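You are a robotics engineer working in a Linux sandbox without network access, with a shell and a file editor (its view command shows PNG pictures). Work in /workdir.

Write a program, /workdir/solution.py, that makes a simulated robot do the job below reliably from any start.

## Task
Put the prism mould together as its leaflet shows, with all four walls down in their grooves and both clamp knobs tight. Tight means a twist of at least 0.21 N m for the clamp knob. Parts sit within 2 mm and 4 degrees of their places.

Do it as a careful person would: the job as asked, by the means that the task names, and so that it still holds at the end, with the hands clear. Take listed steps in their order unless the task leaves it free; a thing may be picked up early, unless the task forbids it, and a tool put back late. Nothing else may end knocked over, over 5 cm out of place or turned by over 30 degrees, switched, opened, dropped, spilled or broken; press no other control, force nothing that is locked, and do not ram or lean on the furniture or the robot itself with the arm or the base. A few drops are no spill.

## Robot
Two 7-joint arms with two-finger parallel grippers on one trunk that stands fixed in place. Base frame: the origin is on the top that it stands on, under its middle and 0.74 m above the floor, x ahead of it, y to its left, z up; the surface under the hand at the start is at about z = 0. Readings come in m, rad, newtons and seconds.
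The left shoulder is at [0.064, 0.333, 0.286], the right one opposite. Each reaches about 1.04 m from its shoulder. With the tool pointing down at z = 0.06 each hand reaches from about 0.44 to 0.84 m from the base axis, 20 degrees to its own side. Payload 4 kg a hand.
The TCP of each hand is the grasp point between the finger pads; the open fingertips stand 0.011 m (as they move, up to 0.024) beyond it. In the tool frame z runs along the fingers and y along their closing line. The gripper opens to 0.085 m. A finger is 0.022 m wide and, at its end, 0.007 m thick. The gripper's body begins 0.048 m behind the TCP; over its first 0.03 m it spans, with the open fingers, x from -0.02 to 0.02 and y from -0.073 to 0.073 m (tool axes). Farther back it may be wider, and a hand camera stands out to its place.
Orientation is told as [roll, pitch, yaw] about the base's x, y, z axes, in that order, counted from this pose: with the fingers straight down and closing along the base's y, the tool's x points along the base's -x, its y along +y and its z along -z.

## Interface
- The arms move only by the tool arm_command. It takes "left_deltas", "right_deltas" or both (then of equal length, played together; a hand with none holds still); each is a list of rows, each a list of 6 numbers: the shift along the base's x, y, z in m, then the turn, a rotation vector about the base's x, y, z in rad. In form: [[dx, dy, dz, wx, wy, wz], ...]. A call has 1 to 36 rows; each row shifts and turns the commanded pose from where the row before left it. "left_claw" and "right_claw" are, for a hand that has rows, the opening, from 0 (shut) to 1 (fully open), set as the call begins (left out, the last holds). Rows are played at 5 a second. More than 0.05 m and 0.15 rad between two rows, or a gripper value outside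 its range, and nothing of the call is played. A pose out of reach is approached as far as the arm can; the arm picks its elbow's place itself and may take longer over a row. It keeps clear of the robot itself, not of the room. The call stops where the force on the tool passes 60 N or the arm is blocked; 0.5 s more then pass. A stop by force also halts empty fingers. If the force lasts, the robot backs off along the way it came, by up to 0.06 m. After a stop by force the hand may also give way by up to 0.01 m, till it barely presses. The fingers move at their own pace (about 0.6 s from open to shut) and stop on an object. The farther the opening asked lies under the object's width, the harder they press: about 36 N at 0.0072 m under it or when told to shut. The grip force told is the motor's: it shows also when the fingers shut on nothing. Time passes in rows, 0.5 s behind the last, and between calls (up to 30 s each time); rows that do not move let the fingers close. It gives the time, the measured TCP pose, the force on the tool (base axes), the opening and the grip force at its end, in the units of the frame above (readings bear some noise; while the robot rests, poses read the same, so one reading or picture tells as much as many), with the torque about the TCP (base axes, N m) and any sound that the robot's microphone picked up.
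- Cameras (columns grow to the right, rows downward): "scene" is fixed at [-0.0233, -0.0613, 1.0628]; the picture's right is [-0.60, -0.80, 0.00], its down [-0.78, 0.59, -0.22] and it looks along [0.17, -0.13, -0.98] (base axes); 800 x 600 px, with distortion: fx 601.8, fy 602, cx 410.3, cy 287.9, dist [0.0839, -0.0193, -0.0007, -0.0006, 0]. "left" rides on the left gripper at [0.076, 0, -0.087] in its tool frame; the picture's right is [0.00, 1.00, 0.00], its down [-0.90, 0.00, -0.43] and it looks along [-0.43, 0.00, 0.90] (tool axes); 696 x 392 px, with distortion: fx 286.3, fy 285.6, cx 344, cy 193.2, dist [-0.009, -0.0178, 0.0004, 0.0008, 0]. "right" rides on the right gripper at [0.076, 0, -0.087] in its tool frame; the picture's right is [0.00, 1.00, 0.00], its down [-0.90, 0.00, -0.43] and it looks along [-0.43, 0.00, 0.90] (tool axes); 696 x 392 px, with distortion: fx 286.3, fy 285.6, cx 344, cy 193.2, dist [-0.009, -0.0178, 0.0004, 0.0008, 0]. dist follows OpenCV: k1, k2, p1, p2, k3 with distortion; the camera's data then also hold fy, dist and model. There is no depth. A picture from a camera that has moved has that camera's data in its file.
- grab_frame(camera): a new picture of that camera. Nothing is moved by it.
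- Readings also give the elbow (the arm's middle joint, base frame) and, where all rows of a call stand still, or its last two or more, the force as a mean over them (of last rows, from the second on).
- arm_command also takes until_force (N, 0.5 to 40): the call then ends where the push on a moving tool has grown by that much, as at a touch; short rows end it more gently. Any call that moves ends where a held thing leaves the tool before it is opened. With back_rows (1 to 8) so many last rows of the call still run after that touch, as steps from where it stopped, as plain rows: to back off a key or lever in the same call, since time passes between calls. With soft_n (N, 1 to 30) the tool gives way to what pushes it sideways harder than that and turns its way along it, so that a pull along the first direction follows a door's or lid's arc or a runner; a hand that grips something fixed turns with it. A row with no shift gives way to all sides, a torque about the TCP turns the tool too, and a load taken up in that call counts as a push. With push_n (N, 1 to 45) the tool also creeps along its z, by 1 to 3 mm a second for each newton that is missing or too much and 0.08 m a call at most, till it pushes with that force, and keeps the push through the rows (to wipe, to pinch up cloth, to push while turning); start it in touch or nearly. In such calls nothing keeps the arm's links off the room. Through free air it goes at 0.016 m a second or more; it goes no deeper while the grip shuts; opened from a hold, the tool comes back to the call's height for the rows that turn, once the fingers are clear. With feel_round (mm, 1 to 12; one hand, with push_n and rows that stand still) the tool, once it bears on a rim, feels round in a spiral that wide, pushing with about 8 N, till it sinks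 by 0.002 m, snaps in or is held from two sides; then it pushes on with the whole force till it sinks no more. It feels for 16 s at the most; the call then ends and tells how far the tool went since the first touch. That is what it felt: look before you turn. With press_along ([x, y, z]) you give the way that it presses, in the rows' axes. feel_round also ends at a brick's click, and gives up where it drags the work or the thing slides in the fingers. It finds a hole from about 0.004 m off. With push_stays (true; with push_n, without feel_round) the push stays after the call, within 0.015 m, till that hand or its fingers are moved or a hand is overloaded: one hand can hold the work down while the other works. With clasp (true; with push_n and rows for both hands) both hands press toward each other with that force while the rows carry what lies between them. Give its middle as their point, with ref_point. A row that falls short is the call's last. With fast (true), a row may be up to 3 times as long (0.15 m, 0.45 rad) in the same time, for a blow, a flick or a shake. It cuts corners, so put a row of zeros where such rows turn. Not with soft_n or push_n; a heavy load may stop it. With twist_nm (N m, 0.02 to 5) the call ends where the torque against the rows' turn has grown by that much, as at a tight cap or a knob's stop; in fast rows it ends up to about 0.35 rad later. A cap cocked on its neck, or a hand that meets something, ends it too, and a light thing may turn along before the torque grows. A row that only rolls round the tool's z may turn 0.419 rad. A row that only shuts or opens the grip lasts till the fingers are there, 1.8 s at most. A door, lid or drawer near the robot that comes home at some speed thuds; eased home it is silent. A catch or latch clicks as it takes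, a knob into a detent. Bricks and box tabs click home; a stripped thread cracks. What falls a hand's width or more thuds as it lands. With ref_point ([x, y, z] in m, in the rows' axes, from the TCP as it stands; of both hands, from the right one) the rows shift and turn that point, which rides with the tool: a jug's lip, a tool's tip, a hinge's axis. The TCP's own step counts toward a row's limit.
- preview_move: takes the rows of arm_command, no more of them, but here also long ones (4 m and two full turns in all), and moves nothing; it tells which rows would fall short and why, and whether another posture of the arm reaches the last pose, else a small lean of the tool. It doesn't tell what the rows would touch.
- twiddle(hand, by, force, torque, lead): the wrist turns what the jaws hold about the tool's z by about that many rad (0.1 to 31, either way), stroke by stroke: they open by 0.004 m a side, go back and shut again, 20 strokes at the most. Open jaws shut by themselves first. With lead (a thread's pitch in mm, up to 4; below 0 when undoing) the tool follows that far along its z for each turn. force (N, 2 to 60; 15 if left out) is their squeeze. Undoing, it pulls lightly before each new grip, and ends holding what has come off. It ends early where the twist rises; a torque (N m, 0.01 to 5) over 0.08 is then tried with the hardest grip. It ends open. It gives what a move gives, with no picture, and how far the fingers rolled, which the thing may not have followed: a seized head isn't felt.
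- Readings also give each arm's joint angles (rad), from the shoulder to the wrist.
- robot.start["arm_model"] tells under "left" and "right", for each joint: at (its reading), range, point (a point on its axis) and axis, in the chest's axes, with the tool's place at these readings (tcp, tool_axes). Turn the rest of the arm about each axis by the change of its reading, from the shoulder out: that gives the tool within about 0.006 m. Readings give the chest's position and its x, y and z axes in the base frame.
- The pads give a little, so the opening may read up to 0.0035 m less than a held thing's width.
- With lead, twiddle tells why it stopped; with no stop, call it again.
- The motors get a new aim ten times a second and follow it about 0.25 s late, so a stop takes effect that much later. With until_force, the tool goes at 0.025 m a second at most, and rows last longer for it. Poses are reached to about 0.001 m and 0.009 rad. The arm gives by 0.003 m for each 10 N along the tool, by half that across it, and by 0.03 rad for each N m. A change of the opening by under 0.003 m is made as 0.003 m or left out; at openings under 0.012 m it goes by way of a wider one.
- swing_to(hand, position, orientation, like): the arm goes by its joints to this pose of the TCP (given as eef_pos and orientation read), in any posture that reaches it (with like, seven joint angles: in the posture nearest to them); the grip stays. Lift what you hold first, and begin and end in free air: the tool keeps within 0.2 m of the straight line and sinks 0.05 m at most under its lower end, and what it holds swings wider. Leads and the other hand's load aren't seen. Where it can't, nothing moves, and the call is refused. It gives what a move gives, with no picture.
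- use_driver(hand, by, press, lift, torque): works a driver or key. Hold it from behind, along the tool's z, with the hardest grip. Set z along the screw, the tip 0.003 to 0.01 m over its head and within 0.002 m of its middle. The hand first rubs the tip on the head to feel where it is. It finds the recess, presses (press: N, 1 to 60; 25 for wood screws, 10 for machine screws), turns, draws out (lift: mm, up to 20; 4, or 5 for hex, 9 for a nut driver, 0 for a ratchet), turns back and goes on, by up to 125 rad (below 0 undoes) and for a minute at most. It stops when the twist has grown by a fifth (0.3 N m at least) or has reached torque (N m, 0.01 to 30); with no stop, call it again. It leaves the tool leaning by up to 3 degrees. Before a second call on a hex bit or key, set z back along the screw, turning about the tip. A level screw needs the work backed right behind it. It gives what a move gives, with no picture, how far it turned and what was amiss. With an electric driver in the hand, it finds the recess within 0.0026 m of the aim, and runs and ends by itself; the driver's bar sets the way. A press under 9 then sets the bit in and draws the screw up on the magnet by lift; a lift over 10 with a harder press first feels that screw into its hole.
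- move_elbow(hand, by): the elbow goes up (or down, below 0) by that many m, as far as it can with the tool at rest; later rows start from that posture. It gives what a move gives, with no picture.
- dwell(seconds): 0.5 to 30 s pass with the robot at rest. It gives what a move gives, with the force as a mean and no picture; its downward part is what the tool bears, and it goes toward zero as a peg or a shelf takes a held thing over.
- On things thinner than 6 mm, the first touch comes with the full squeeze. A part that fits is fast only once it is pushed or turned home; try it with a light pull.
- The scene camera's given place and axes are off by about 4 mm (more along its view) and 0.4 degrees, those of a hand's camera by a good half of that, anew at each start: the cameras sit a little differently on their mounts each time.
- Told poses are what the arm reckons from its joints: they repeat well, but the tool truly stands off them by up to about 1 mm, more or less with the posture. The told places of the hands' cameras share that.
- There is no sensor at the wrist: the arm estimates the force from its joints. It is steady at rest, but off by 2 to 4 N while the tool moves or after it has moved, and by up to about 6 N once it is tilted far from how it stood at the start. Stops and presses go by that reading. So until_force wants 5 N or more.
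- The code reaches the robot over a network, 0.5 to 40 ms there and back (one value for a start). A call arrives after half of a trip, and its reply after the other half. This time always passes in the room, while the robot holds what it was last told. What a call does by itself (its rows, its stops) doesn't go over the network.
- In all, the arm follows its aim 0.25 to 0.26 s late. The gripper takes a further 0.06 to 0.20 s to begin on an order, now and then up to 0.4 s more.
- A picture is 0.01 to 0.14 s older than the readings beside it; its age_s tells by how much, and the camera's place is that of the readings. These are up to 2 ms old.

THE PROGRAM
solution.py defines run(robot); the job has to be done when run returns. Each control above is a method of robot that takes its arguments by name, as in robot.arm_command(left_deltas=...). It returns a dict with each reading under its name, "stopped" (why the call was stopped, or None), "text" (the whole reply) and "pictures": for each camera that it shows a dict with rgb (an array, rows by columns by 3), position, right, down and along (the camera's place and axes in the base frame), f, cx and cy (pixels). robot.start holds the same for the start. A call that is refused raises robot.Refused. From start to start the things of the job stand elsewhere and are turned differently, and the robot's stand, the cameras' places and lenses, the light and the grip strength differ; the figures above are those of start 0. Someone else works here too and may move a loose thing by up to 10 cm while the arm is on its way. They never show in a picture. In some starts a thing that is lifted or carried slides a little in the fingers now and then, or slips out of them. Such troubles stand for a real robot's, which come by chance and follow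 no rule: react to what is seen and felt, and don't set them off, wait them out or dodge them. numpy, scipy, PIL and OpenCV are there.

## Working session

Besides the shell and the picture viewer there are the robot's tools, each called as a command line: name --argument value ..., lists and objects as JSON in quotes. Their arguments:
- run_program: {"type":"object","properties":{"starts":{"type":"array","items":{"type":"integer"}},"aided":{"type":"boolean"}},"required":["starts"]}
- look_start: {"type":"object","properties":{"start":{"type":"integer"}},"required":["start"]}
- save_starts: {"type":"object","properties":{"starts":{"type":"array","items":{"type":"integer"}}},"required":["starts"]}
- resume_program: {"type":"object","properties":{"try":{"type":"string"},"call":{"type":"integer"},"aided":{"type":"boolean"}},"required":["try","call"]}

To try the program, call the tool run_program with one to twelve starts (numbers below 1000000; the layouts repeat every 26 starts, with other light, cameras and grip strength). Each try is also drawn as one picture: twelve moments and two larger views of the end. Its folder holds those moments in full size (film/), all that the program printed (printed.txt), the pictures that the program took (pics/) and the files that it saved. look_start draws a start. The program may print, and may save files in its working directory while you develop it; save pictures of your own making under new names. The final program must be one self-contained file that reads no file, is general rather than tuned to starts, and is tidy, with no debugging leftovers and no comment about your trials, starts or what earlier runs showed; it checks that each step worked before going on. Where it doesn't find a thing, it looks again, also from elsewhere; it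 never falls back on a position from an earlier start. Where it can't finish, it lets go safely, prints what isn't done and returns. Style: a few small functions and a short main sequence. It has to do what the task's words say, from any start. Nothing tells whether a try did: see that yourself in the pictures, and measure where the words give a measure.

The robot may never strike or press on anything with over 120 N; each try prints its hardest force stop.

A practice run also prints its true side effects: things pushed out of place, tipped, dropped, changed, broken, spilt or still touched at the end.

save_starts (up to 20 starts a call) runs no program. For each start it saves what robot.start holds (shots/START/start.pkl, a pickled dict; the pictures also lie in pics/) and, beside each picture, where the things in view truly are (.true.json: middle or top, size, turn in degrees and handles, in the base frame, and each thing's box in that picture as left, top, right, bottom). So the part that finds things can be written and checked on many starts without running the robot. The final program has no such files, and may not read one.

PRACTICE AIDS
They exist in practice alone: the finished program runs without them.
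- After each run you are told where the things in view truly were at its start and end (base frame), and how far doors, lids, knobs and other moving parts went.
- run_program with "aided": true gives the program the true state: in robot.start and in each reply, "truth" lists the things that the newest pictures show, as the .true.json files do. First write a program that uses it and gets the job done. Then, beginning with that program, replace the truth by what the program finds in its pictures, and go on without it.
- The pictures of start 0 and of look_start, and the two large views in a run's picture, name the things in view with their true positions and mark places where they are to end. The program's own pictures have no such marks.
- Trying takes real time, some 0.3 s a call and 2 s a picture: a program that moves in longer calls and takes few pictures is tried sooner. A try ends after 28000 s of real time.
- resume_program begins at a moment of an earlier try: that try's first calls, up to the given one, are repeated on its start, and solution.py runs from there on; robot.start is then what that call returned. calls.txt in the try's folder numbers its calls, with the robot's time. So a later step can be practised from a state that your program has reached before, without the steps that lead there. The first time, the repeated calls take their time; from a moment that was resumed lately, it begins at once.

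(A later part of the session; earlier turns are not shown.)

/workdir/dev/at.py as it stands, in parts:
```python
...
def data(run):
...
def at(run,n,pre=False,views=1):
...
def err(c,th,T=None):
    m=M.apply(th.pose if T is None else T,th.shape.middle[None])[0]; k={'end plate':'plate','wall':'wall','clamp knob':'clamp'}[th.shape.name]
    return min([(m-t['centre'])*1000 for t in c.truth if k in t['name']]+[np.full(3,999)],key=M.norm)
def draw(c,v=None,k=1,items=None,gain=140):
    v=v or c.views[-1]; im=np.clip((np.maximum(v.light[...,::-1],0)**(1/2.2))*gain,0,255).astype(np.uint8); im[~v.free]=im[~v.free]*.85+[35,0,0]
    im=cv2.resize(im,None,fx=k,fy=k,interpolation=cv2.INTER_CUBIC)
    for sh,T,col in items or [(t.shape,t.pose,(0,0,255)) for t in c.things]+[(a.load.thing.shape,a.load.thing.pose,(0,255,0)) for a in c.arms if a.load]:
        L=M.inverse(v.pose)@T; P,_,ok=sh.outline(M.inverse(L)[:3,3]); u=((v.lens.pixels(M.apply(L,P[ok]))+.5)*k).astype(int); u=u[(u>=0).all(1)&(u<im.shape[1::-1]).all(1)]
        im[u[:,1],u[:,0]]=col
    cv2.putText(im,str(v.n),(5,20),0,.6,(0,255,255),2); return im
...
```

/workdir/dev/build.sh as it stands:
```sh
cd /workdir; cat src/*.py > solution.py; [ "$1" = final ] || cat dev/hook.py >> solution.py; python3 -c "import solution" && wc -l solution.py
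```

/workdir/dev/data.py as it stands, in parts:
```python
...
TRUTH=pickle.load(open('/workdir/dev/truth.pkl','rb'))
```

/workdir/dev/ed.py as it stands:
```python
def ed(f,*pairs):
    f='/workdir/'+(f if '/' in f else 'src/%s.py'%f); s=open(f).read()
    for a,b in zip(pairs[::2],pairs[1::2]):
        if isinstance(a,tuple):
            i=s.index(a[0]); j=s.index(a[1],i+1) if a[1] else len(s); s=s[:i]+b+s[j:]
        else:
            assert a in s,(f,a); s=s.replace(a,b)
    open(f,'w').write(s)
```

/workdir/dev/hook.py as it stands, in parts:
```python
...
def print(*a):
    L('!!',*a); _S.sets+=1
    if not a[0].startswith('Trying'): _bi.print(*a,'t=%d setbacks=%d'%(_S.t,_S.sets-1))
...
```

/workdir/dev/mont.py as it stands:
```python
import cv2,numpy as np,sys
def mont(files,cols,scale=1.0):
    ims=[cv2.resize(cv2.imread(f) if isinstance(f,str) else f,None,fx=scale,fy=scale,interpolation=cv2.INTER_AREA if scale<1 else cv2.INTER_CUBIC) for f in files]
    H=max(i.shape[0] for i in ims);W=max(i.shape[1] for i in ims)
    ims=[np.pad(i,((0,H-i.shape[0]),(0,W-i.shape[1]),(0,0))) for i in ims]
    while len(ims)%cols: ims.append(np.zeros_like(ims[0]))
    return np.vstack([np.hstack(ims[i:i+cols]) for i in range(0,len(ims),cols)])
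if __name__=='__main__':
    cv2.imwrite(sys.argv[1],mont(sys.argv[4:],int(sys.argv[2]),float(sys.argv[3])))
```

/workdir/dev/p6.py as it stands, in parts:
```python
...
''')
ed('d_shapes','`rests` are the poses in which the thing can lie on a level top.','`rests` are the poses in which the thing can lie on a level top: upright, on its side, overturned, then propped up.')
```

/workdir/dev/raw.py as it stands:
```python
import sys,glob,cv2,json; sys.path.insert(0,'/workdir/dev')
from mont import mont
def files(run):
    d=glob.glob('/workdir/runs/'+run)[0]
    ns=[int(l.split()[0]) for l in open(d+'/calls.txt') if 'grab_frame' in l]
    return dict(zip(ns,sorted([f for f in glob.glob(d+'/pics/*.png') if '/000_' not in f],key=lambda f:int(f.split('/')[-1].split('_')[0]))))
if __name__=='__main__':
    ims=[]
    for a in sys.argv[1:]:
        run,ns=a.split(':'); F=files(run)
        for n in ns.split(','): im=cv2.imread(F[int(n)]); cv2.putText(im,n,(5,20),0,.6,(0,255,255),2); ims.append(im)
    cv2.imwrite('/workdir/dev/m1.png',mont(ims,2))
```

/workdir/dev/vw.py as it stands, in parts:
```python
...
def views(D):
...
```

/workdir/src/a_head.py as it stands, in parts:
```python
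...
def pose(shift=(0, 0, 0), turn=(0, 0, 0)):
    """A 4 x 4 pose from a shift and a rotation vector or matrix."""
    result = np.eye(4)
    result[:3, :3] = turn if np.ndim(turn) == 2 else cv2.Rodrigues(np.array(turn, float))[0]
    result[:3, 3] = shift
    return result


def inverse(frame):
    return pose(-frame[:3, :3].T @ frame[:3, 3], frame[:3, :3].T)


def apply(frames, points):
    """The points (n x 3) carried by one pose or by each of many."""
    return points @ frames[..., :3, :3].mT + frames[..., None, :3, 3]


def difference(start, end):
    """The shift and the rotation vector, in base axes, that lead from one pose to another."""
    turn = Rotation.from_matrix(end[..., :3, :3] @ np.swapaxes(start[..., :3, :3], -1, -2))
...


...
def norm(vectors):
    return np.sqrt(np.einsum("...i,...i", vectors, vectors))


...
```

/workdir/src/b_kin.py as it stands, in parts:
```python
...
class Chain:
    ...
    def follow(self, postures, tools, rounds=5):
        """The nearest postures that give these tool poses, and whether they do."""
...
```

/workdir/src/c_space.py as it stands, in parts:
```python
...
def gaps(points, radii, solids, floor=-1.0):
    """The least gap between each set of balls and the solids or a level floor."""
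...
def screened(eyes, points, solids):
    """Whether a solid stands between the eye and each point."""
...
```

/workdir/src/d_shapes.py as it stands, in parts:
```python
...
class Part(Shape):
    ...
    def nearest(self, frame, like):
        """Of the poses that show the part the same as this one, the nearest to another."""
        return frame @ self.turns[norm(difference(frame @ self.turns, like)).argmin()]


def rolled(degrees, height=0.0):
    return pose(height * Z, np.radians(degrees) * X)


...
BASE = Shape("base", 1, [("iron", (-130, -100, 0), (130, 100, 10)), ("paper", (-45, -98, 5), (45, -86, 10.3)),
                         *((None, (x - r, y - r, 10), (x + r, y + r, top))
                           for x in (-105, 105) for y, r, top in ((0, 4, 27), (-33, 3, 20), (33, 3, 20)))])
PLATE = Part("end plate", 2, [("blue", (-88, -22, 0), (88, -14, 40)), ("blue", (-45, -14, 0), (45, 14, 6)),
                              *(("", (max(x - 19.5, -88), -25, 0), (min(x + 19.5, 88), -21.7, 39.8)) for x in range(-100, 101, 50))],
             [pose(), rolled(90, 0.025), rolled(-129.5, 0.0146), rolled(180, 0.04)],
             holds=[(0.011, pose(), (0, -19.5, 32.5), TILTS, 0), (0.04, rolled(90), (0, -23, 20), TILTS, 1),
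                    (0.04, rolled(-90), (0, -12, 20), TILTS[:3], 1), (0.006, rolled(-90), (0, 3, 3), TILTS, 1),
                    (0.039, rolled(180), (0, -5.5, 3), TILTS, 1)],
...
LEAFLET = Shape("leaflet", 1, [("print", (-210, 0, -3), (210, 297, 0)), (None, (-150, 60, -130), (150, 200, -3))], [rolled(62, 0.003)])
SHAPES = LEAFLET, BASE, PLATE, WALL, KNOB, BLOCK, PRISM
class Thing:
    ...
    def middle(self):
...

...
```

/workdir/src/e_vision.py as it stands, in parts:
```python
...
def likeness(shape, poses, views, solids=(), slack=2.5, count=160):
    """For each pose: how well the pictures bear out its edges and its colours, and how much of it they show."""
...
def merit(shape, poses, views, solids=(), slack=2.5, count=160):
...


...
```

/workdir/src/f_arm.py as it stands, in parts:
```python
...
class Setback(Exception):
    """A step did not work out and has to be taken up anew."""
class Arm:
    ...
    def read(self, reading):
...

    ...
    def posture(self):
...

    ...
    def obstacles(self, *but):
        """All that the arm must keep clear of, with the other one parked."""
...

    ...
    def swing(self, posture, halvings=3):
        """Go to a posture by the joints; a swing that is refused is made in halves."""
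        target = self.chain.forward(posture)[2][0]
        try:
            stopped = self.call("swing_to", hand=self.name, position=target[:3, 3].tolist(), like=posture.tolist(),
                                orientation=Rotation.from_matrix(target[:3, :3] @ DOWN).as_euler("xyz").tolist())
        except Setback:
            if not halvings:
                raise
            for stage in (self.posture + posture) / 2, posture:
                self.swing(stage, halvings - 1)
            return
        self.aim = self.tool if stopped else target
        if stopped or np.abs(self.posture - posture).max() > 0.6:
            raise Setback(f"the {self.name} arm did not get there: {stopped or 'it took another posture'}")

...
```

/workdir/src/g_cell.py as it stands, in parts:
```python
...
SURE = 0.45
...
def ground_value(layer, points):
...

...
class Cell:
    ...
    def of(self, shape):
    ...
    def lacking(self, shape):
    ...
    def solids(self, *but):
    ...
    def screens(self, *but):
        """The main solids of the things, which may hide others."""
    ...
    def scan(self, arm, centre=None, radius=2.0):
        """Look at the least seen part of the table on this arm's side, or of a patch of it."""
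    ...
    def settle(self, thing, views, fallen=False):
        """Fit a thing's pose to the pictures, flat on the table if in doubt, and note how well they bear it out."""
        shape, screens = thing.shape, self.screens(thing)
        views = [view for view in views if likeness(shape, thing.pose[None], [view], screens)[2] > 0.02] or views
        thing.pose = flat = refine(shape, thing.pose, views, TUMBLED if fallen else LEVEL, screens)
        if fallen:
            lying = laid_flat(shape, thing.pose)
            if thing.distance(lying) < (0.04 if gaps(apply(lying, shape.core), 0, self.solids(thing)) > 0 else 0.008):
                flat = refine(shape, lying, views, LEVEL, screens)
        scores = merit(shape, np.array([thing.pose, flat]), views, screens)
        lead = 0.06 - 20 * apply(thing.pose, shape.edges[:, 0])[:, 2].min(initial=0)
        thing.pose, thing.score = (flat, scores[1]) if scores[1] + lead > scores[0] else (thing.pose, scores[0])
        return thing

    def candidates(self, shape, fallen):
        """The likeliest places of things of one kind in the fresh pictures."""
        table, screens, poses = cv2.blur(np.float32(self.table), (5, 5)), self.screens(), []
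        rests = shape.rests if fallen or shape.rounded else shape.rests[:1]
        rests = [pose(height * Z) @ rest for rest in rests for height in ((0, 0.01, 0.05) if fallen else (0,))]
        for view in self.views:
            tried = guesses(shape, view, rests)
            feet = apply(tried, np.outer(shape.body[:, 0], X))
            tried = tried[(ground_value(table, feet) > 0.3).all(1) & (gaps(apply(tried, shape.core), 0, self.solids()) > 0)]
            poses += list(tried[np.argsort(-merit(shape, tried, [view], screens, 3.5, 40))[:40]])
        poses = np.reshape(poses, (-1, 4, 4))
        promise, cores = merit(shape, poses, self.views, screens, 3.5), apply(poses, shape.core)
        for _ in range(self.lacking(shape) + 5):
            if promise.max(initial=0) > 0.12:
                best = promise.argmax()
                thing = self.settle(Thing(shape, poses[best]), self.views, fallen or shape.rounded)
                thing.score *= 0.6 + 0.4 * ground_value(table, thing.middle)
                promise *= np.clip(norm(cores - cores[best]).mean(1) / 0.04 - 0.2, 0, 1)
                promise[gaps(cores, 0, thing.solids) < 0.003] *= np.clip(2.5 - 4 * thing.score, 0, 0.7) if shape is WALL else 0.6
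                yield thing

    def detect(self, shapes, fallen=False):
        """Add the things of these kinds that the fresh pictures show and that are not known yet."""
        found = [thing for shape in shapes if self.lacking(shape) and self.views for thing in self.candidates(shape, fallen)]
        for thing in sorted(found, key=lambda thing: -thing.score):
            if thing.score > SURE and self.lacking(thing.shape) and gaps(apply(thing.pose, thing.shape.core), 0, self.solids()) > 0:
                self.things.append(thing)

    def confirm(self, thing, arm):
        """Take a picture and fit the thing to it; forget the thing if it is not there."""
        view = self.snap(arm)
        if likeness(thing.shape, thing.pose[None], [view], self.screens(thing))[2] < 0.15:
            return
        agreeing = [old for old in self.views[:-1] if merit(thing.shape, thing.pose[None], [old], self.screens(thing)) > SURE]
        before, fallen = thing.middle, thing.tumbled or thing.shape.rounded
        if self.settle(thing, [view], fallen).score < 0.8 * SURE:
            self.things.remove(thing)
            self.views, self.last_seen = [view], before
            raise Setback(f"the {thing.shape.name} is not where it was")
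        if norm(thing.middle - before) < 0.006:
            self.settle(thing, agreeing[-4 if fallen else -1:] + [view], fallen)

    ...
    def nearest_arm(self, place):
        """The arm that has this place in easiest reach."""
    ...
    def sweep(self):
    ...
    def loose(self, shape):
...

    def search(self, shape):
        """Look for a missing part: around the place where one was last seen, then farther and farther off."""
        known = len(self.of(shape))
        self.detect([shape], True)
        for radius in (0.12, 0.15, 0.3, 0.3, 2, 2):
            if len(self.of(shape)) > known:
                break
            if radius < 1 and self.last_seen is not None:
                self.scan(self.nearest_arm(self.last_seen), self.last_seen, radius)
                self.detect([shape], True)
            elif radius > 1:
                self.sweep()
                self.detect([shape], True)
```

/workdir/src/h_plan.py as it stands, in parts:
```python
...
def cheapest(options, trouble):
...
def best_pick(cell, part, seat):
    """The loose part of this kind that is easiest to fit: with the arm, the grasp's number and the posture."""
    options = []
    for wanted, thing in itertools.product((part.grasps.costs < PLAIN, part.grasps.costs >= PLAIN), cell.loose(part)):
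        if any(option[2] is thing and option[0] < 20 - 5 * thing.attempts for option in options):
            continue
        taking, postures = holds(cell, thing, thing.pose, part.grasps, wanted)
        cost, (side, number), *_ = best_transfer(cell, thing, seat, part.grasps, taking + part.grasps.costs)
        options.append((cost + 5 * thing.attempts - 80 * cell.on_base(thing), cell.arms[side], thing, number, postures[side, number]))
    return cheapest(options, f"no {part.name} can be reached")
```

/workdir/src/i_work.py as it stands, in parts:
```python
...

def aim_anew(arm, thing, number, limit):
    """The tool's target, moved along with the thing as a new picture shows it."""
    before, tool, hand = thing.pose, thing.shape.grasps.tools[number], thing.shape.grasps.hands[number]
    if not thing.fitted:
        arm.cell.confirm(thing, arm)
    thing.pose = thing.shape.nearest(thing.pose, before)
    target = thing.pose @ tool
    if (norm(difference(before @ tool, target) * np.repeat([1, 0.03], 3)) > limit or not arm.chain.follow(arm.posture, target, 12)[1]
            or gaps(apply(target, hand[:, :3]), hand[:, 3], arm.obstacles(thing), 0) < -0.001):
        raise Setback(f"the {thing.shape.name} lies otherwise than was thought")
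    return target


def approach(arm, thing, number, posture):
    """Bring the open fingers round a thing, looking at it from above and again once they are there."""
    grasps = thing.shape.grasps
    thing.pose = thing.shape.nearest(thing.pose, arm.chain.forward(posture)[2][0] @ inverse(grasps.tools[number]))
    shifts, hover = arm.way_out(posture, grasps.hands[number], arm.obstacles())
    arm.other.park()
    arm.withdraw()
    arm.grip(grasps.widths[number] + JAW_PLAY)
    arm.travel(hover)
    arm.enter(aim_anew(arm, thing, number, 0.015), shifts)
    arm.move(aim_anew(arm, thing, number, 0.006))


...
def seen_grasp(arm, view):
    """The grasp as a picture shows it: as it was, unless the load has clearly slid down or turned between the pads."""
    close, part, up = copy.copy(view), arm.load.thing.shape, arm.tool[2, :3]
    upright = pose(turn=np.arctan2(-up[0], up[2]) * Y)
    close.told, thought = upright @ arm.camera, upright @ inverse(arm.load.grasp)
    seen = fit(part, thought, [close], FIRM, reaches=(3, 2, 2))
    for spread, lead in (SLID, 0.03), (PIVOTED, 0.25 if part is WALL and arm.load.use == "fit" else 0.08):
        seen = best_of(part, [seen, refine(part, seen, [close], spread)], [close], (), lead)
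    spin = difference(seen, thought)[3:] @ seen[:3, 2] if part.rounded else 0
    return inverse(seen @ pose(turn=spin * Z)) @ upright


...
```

```bash
cd /workdir/dev; export OMP_NUM_THREADS=1; cat > e.py <<'EOF'
from ed import ed
ed('d_shapes',
'''        return frame @ self.turns[norm(difference(frame @ self.turns, like)).argmin()]
''','''        return frame @ self.turns[norm(difference(frame @ self.turns, like)).argmin()]

    def unspun(self, frame, like):
        """The pose, with a round part spun about its axis to match a nearby pose."""
        return frame @ pose(turn=self.rounded * (difference(frame, like)[3:] @ frame[:3, 2]) * Z)
''')
ed('i_work',
('def aim_anew','def approach'),'''def aim_anew(arm, thing, number, limit):
    """The tool's target, moved along with the thing as a new picture shows it."""
    part, before = thing.shape, thing.pose
    tool, hand = part.grasps.tools[number], part.grasps.hands[number]
    if not thing.fitted:
        arm.cell.confirm(thing, arm)
    seen = part.nearest(thing.pose, before)
    for place in seen, part.unspun(seen, before):
        thing.pose, target = place, place @ tool
        if (norm(difference(before @ tool, target) * np.repeat([1, 0.03], 3)) < limit and arm.chain.follow(arm.posture, target, 12)[1]
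                and gaps(apply(target, hand[:, :3]), hand[:, 3], arm.obstacles(thing), 0) > -0.001):
            return target
    raise Setback(f"the {part.name} lies otherwise than was thought")


''',
'''    spin = difference(seen, thought)[3:] @ seen[:3, 2] if part.rounded else 0
    return inverse(seen @ pose(turn=spin * Z)) @ upright
''','''    return inverse(part.unspun(seen, thought)) @ upright
''')
ed('g_cell',
'gaps(apply(lying, shape.core), 0, self.solids(thing)) > 0 else 0.008','gaps(apply(lying, shape.outer), 0, self.solids(thing)) > 0.001 else 0.008',
'''                thing.score *= 0.6 + 0.4 * ground_value(table, thing.middle)
''','''                borne = gaps(apply(thing.pose, shape.edges[:, 0]), 0, self.solids(*self.of(LEAFLET)), 0) < 0.025
                thing.score *= 0.6 + 0.4 * borne * ground_value(table, thing.middle)
''',
('    def detect','    def confirm'),'''    def detect(self, shapes, fallen=False):
        """Add the new things of these kinds that the fresh pictures show. Gives the place of the best doubtful one."""
        found = [thing for shape in shapes if self.lacking(shape) and self.views for thing in self.candidates(shape, fallen)]
        for thing in sorted(found, key=lambda thing: -thing.score):
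            if self.lacking(thing.shape) and gaps(apply(thing.pose, thing.shape.core), 0, self.solids()) > 0:
                if thing.score < SURE:
                    return thing.middle
                self.things.append(thing)
        return None

    def forget(self, thing):
        self.things.remove(thing)
        self.views, self.last_seen = self.views[-1:], thing.middle

''',
'''            self.things.remove(thing)
            self.views, self.last_seen = [view], before
''','''            self.forget(thing)
''',
('    def search',''),'''    def search(self, shape):
        """Look for a missing part ever farther around the place where one was last seen, and closely at anything like it."""
        known, likely = len(self.of(shape)), self.detect([shape], True)
        for radius in (0.12, 0.15, 0.3, None, 0.3, None, 2, None, None, 2, None):
            centre = self.last_seen if radius else likely
            if len(self.of(shape)) > known:
                break
            if radius == 2:
                self.sweep()
            elif centre is not None:
                self.scan(self.nearest_arm(centre), centre, radius or 0.12)
            else:
                continue
            likely = self.detect([shape], True)
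''')
ed('h_plan',
'''    """The loose part of this kind that is easiest to fit: with the arm, the grasp's number and the posture."""
''','''    """The loose part of this kind that is easiest to fit: with the arm, the grasp's number and the posture.

    If none can be reached, they may have been seen wrongly and are to be looked for anew.
    """
''',
'''    return cheapest(options, f"no {part.name} can be reached")''','''    if all(option[0] == np.inf for option in options):
        for thing in cell.loose(part):
            cell.forget(thing)
    return cheapest(options, f"no {part.name} can be reached")''')
ed('f_arm','np.abs(self.posture - posture).max() > 0.6','np.abs(self.posture - posture).max() > 0.8')
EOF
python3 e.py; sh build.sh; (python3 t38.py 025 > /tmp/a.txt 2>&1 &) ; python3 t38.py 026; sleep 5; cat /tmp/a.txt
```

```text
1642 solution.py
026_start159 299 clamp 3 0.74 err [0.3 0.3 1. ] tilt -0.5 of 66  old [ 2.8 -0.8 -7.2]
026_start159 371 clamp 1 0.69 err [ 0.   2.  -7.2] tilt -15.0 of 66  old [ 1.7  2.9 -7.2]
026_start159 375 clamp 2 0.64 err [-0.1  4.1 -7.2] tilt -15.0 of 66  old [ 0.4 -0.1  0.2]
026_start159 388 clamp 4 0.84 err [0.5 0.  0. ] tilt -0.4 of 66  old [ 1.4 -0.4 -7.2]
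026_start159 396 clamp 5 0.82 err [ 0.7 -0.2  0.3] tilt -0.3 of 66  old [-10.   -3.6  -7.2]
026_start159 404 clamp 5 0.73 err [ 0.7  1.3 -7.2] tilt -14.9 of 66  old [ 1.3  1.5 -7.2]
026_start159 435 clamp 5 0.78 err [ 0.6 -0.3  1.2] tilt -0.6 of 66  old [-0.   1.1 -7.2]
026_start159 442 clamp 5 0.61 err [-0.8 -0.1 -3.8] tilt 1.7 of 66  old [-5.2 -2.  -8. ]
026_start166 311 clamp 1 0.01 err [  38.  -106.6   19. ] tilt 81.0 of 81 LOST old [0. 0. 0.]
105
025_start135 325 clamp 2 0.70 err [-0.   0.1  0.8] tilt -0.0 of 81  old [-1.  -1.  -4.1]
025_start135 362 clamp 2 0.74 err [ 0.1 -0.5  0.8] tilt -0.0 of 81  old [ 1.1 -0.  -3.8]
025_start138 208 wall 1 0.25 err [  0.5 -37.5  40.9] tilt -2.9 of 0 LOST old [0. 0. 0.]
025_start138 213 wall 2 0.69 err [ 0.6  1.  21.6] tilt 8.7 of 15  old [ 1.3  3.3 20.7]
025_start138 217 wall 3 0.66 err [ 0.  5. 18.] tilt 13.1 of 15  old [-0.2  2.2 20.4]
025_start138 223 wall 4 0.62 err [-0.7  0.5 19.7] tilt 10.4 of 15  old [-0.7  0.5 19.7]
025_start138 227 wall 5 0.63 err [-0.8  1.1 20.1] tilt 13.0 of 15  old [-1.2 -4.7 18.4]
025_start138 293 wall 2 0.76 err [-0.2  0.  -0. ] tilt 0.0 of 0  old [ 1.9  1.1 12.3]
025_start138 297 wall 3 0.81 err [-0.5  0.5 -0. ] tilt -0.0 of 0  old [1.3 1.  9.6]
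025_start139 271 wall 1 0.71 err [-2.   3.9  0. ] tilt 0.0 of 0  old [ 0.4 -0.   0.2]
025_start139 307 clamp 3 0.75 err [-0.2 -1.1  0.8] tilt -0.0 of 81  old [-1.7 -0.5 -4.9]
025_start139 403 clamp 2 0.72 err [ 0.6 -1.7  0.8] tilt -0.0 of 81  old [-1.1 -2.1 -4.8]
```

```bash
cd /workdir; for r in 023 024 025 026; do echo -n "$r: "; for d in runs/${r}_start*/; do n=${d%/}; n=${n##*start}; echo -n "$((n%26)) "; done; echo; done; cd dev; export OMP_NUM_THREADS=1; cat > t42.py <<'EOF'
from at import *
for k in range(3):
    c=at('026_start156',67,views=16); ph=c.of(PLATE)[1]; c.things.remove(ph)
    print(c.detect([PLATE],True),[(t.middle.round(2),round(t.score,2)) for t in c.of(PLATE)])
print([T[:3,3] for k,T in TRUTH[0] if k=='plate'])
EOF
python3 t42.py; df -h /workdir | tail -1
```

```text
023: 0 12 
024: 0 12 
025: 2 5 8 9 14 17 18 21 22 23 24 25 
026: 0 1 3 4 6 7 10 11 12 13 15 16 
None [(array([ 0.25, -0.35,  0.02]), np.float64(0.71)), (array([ 0.25, -0.34,  0.03]), np.float64(0.45))]
[ 0.52 -0.12  0.01] [(array([ 0.25, -0.35,  0.02]), np.float64(0.71))]
[ 0.52 -0.12  0.01] [(array([ 0.25, -0.35,  0.02]), np.float64(0.71))]
[array([ 0.25, -0.34,  0.  ]), array([ 0.14, -0.68,  0.  ])]
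/dev/vda        252G  4.1G   78G   5% /
```

```bash
cd /workdir/dev; export OMP_NUM_THREADS=1; cat > t42.py <<'EOF'
from at import *
c=at('026_start156',67,views=16); ph=c.of(PLATE)[1]; c.things.remove(ph)
print([(t.shape.name[:5],t.middle.round(2),round(float(t.score),2)) for t in c.things]); print([v.n for v in c.views])
for f in False,True,True:
    print([(t.middle.round(2).tolist(),round(float(t.score),2)) for t in c.candidates(PLATE,f)])
T=[T for k,T in TRUTH[0] if k=='plate'][1]
vs=[v for v in c.views if likeness(PLATE,T[None],[v],c.screens())[2]>.01]
cv2.imwrite('m1.png',mont([draw(c,v) for v in vs[:4]],2)); print([(v.n,np.ravel(likeness(PLATE,T[None],[v],c.screens()))) for v in vs])
EOF
python3 t42.py
```

```text
[('base', array([ 0.26, -0.17,  0.01]), 0.77), ('leafl', array([ 0.55, -0.25,  0.13]), 0.53), ('wall', array([ 0.23, -0.01,  0.02]), 0.86), ('peg b', array([ 0.18, -0.46,  0.01]), 0.84), ('morta', array([0.6 , 0.37, 0.02]), 0.83), ('wall', array([0.24, 0.12, 0.02]), 0.79), ('morta', array([0.6 , 0.25, 0.02]), 0.79), ('morta', array([0.6 , 0.31, 0.02]), 0.78), ('wall', array([0.37, 0.07, 0.02]), 0.78), ('wall', array([0.15, 0.12, 0.02]), 0.76), ('clamp', array([ 0.32, -0.43,  0.01]), 0.75), ('end p', array([ 0.25, -0.35,  0.02]), 0.71), ('clamp', array([ 0.1 , -0.42,  0.01]), 0.63)]
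[7, 12, 16, 21, 25, 29, 34, 39, 43, 48, 51, 54, 61, 64, 67]
[([0.25, -0.35, 0.02], 0.69), ([0.54, -0.42, 0.02], 0.24), ([0.25, -0.33, 0.02], 0.17), ([0.2, -0.35, 0.02], 0.13), ([0.14, -0.67, 0.02], 0.64), ([0.1, -0.67, 0.02], 0.15)]
[([0.25, -0.34, 0.03], 0.45), ([0.25, -0.37, 0.01], 0.35), ([0.48, -0.32, 0.02], 0.4), ([0.51, -0.13, 0.02], 0.3), ([0.52, -0.12, 0.01], 0.41), ([0.53, -0.42, 0.02], 0.39)]
[([0.25, -0.35, 0.02], 0.69), ([0.25, -0.37, 0.01], 0.35), ([0.48, -0.32, 0.02], 0.35), ([0.51, -0.13, 0.02], 0.3), ([0.52, -0.12, 0.01], 0.41), ([0.53, -0.42, 0.02], 0.38)]
[(12, array([0.3 , 0.5 , 0.15])), (16, array([0.58, 0.96, 0.88])), (21, array([0.47, 0.5 , 0.31])), (43, array([0.18, 0.5 , 0.08]))]
```

View /workdir/dev/m1.png

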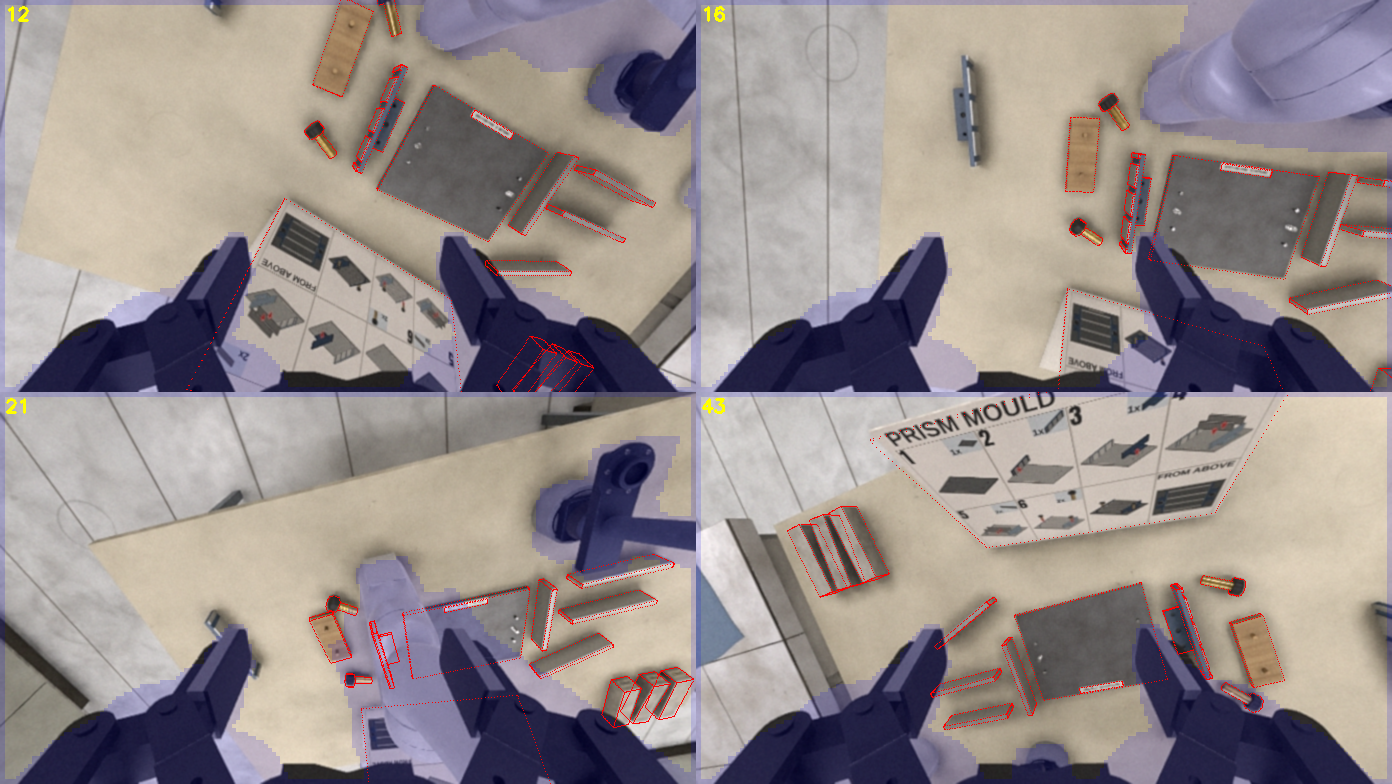

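```bash
cd /workdir/dev; export OMP_NUM_THREADS=1; cat > e.py <<'EOF'
from ed import ed
ed('g_cell',
'''    def candidates(self''','''    def promise(self, shape, poses, views, count):
        """A rough merit of these poses, lower where known things explain the same part of the pictures."""
        eyes, cores = np.array([view.pose[:3, 3] for view in views])[:, None, None], apply(poses, shape.core[::3])
        explained = screened(eyes, cores + 0.3 * (cores - eyes), self.screens(*self.of(BASE))).mean((0, 2))
        return merit(shape, poses, views, self.screens(), 3.5, count) * (1 - 0.5 * explained)

    def candidates(self''',
"table, screens, poses = cv2.blur(np.float32(self.table), (5, 5)), self.screens(), []","table, poses = cv2.blur(np.float32(self.table), (5, 5)), []",
"-merit(shape, tried, [view], screens, 3.5, 40)","-self.promise(shape, tried, [view], 40)",
"merit(shape, poses, self.views, screens, 3.5), apply","self.promise(shape, poses, self.views, 160), apply",
"promise.max(initial=0) > 0.12","promise.max(initial=0) > 0.1",
'''        found = [thing for shape in shapes if self.lacking(shape) and self.views for thing in self.candidates(shape, fallen)]
''','''        found = [thing for shape, anyhow in itertools.product(shapes, {False, fallen}) if self.lacking(shape) and self.views
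                 for thing in self.candidates(shape, anyhow)]
''')
EOF
python3 e.py; sh build.sh; python3 t42.py | sed -n 3,5p
cat > t43.py <<'EOF'
"replay of searches (detect fallen) with the present code"
from at import *
import os,time
SH={s.name:s for s in SHAPES}
for d in sorted(glob.glob('/workdir/runs/0[1234]*')):
    run=os.path.basename(d)
    if run[:3] not in sys.argv[1:] or not os.path.exists(d+'/state.pkl'): continue
    Ls=open(d+'/log.txt').read().split('\n')
    for i,l in enumerate(Ls):
        if ' detect' in l and 'leaflet' not in l:
            n=int(l.split()[0]); sh=SH[l.split("'")[1]]
            c=at(run,n,pre=True,views=16)
            if n not in data(run)[3] or not c.lacking(sh): continue
            b=list(c.things); t=time.process_time(); h=c.detect([sh],True)
            print(run,n,sh.name,len(c.views),'%.0fs'%(time.process_time()-t),[('%.2f'%t.score,err(c,t).round(0).tolist()) for t in c.things if t not in b],h,'| old',Ls[i+1].split('[')[0][-5:] if 'found' in Ls[i+1] else '-',flush=True)
EOF
(python3 t43.py 025 > /tmp/a.txt 2>&1 &) ; python3 t43.py 026 022; sleep 5; cat /tmp/a.txt
```

```text
1649 solution.py
[([0.25, -0.35, 0.02], 0.69), ([0.25, -0.33, 0.02], 0.17), ([0.14, -0.67, 0.02], 0.39), ([0.1, -0.67, 0.02], 0.15), ([0.2, -0.35, 0.02], 0.13), ([0.54, -0.42, 0.02], 0.24)]
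[([0.25, -0.36, 0.01], 0.34), ([0.25, -0.34, 0.03], 0.52), ([0.1, -0.69, 0.02], 0.18), ([0.29, -0.33, 0.02], 0.19), ([0.14, -0.66, 0.01], 0.33), ([0.51, -0.13, 0.02], 0.31)]
[([0.25, -0.37, 0.01], 0.35), ([0.25, -0.34, 0.03], 0.41), ([0.1, -0.69, 0.02], 0.24), ([0.29, -0.33, 0.02], 0.19), ([0.14, -0.67, 0.01], 0.28), ([0.51, -0.13, 0.02], 0.31)]
022_start107 95 end plate 1 2s [('0.63', [8.0, 11.0, 37.0])] None | old 0.63 
022_start107 118 end plate 1 2s [('0.69', [0.0, -0.0, -0.0])] None | old 0.69 
022_start108 332 wall 1 1s [('0.82', [1.0, -0.0, -0.0])] None | old 0.82 
022_start110 286 clamp knob 1 3s [('0.66', [-5.0, -4.0, 9.0])] None | old 0.60 
022_start111 174 wall 1 1s [('0.72', [-1.0, -0.0, -0.0])] None | old 0.85 
022_start111 335 clamp knob 1 3s [('0.52', [0.0, 0.0, -0.0])] None | old 0.52 
022_start120 118 end plate 1 2s [] [-0.14 -0.05  0.07] | old -
022_start120 122 end plate 2 5s [('0.65', [0.0, 0.0, 0.0])] None | old 0.65 
022_start120 139 end plate 1 2s [('0.67', [-0.0, 1.0, 0.0])] None | old 0.67 
022_start120 240 wall 1 1s [('0.60', [0.0, -1.0, -0.0])] None | old 0.60 
022_start122 216 wall 1 1s [('0.84', [0.0, 0.0, -0.0])] None | old 0.84 
022_start122 282 wall 1 1s [('0.82', [1.0, -1.0, -0.0])] None | old 0.82 
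022_start122 443 clamp knob 1 3s [('0.53', [-0.0, -0.0, 0.0])] None | old 0.54 
026_start156 67 end plate 15 17s [('0.61', [2.0, -1.0, -0.0]), ('0.60', [0.0, -1.0, -0.0])] None | old 0.52 
026_start157 211 wall 1 1s [('0.71', [-1.0, -1.0, -0.0])] None | old 0.71 
026_start159 113 end plate 1 2s [('0.80', [-0.0, 0.0, -1.0])] None | old 0.80 
026_start163 178 wall 1 1s [('0.72', [1.0, -0.0, -0.0])] None | old 0.72 
026_start166 240 clamp knob 1 3s [] [0.51 0.29 0.02] | old -
026_start166 271 clamp knob 9 13s [('0.79', [1.0, -1.0, 2.0])] None | old 0.69 
026_start167 148 wall 1 1s [('0.65', [-0.0, 0.0, -1.0])] None | old 0.63 
026_start169 154 wall 1 1s [('0.68', [-0.0, 0.0, -0.0])] None | old 0.68 
026_start172 209 wall 1 1s [('0.83', [-1.0, -0.0, -0.0])] None | old 0.83 
025_start132 247 wall 1 0s [('0.82', [0.0, -0.0, -0.0])] None | old 0.82 
025_start132 324 clamp knob 1 2s [('0.82', [-0.0, -1.0, 1.0])] None | old 0.81 
025_start138 202 wall 1 1s [('0.65', [-12.0, 3.0, -18.0])] None | old 0.68 
025_start152 120 end plate 2 3s [('0.69', [0.0, -0.0, -0.0])] None | old 0.69 
025_start155 120 end plate 1 2s [('0.65', [-1.0, -0.0, -0.0])] None | old 0.65 
025_start155 269 wall 1 1s [('0.85', [-1.0, -0.0, -0.0])] None | old 0.84 
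```

```bash
cd /workdir/dev; export OMP_NUM_THREADS=1; (timeout 560 python3 t10.py 0 > /tmp/a.txt 2>&1 &) ; timeout 560 python3 t10.py 1 | cut -c1-200 | tail -20; sleep 8; cut -c1-200 /tmp/a.txt | tail -20
```

```text
1 12 low 0.60 ['false block 0.74 [-0.   -0.15  0.01] 9.000'] []
29 14 low 0.62 [] []
31 10 low 0.50 [] []
7 14 low 0.60 [] []
35 13 low 0.66 [] []
37 10 low 0.54 [] [('plate', [0.15, -0.15], 0.7), ('prism', [0.9, -0.35], 0.7)]
13 10 low 0.50 [] []
41 13 low 0.57 [] []
43 11 low 0.53 [] []
45 12 low 0.54 [] []
47 13 low 0.63 [] []
49 12 low 0.61 [] []
0 12 low 0.62 [] []
28 13 low 0.61 [] []
30 12 low 0.68 [] []
32 14 low 0.59 [] []
34 12 low 0.63 [] []
36 11 low 0.57 [] []
38 11 low 0.59 [] []
40 12 low 0.59 [] []
42 13 low 0.65 [] [('knob', [0.04, -0.14], 0.5)]
44 13 low 0.47 [] []
46 14 low 0.65 [] []
48 12 low 0.61 [] [('wall', [0.86, -0.13], 0.1)]
```

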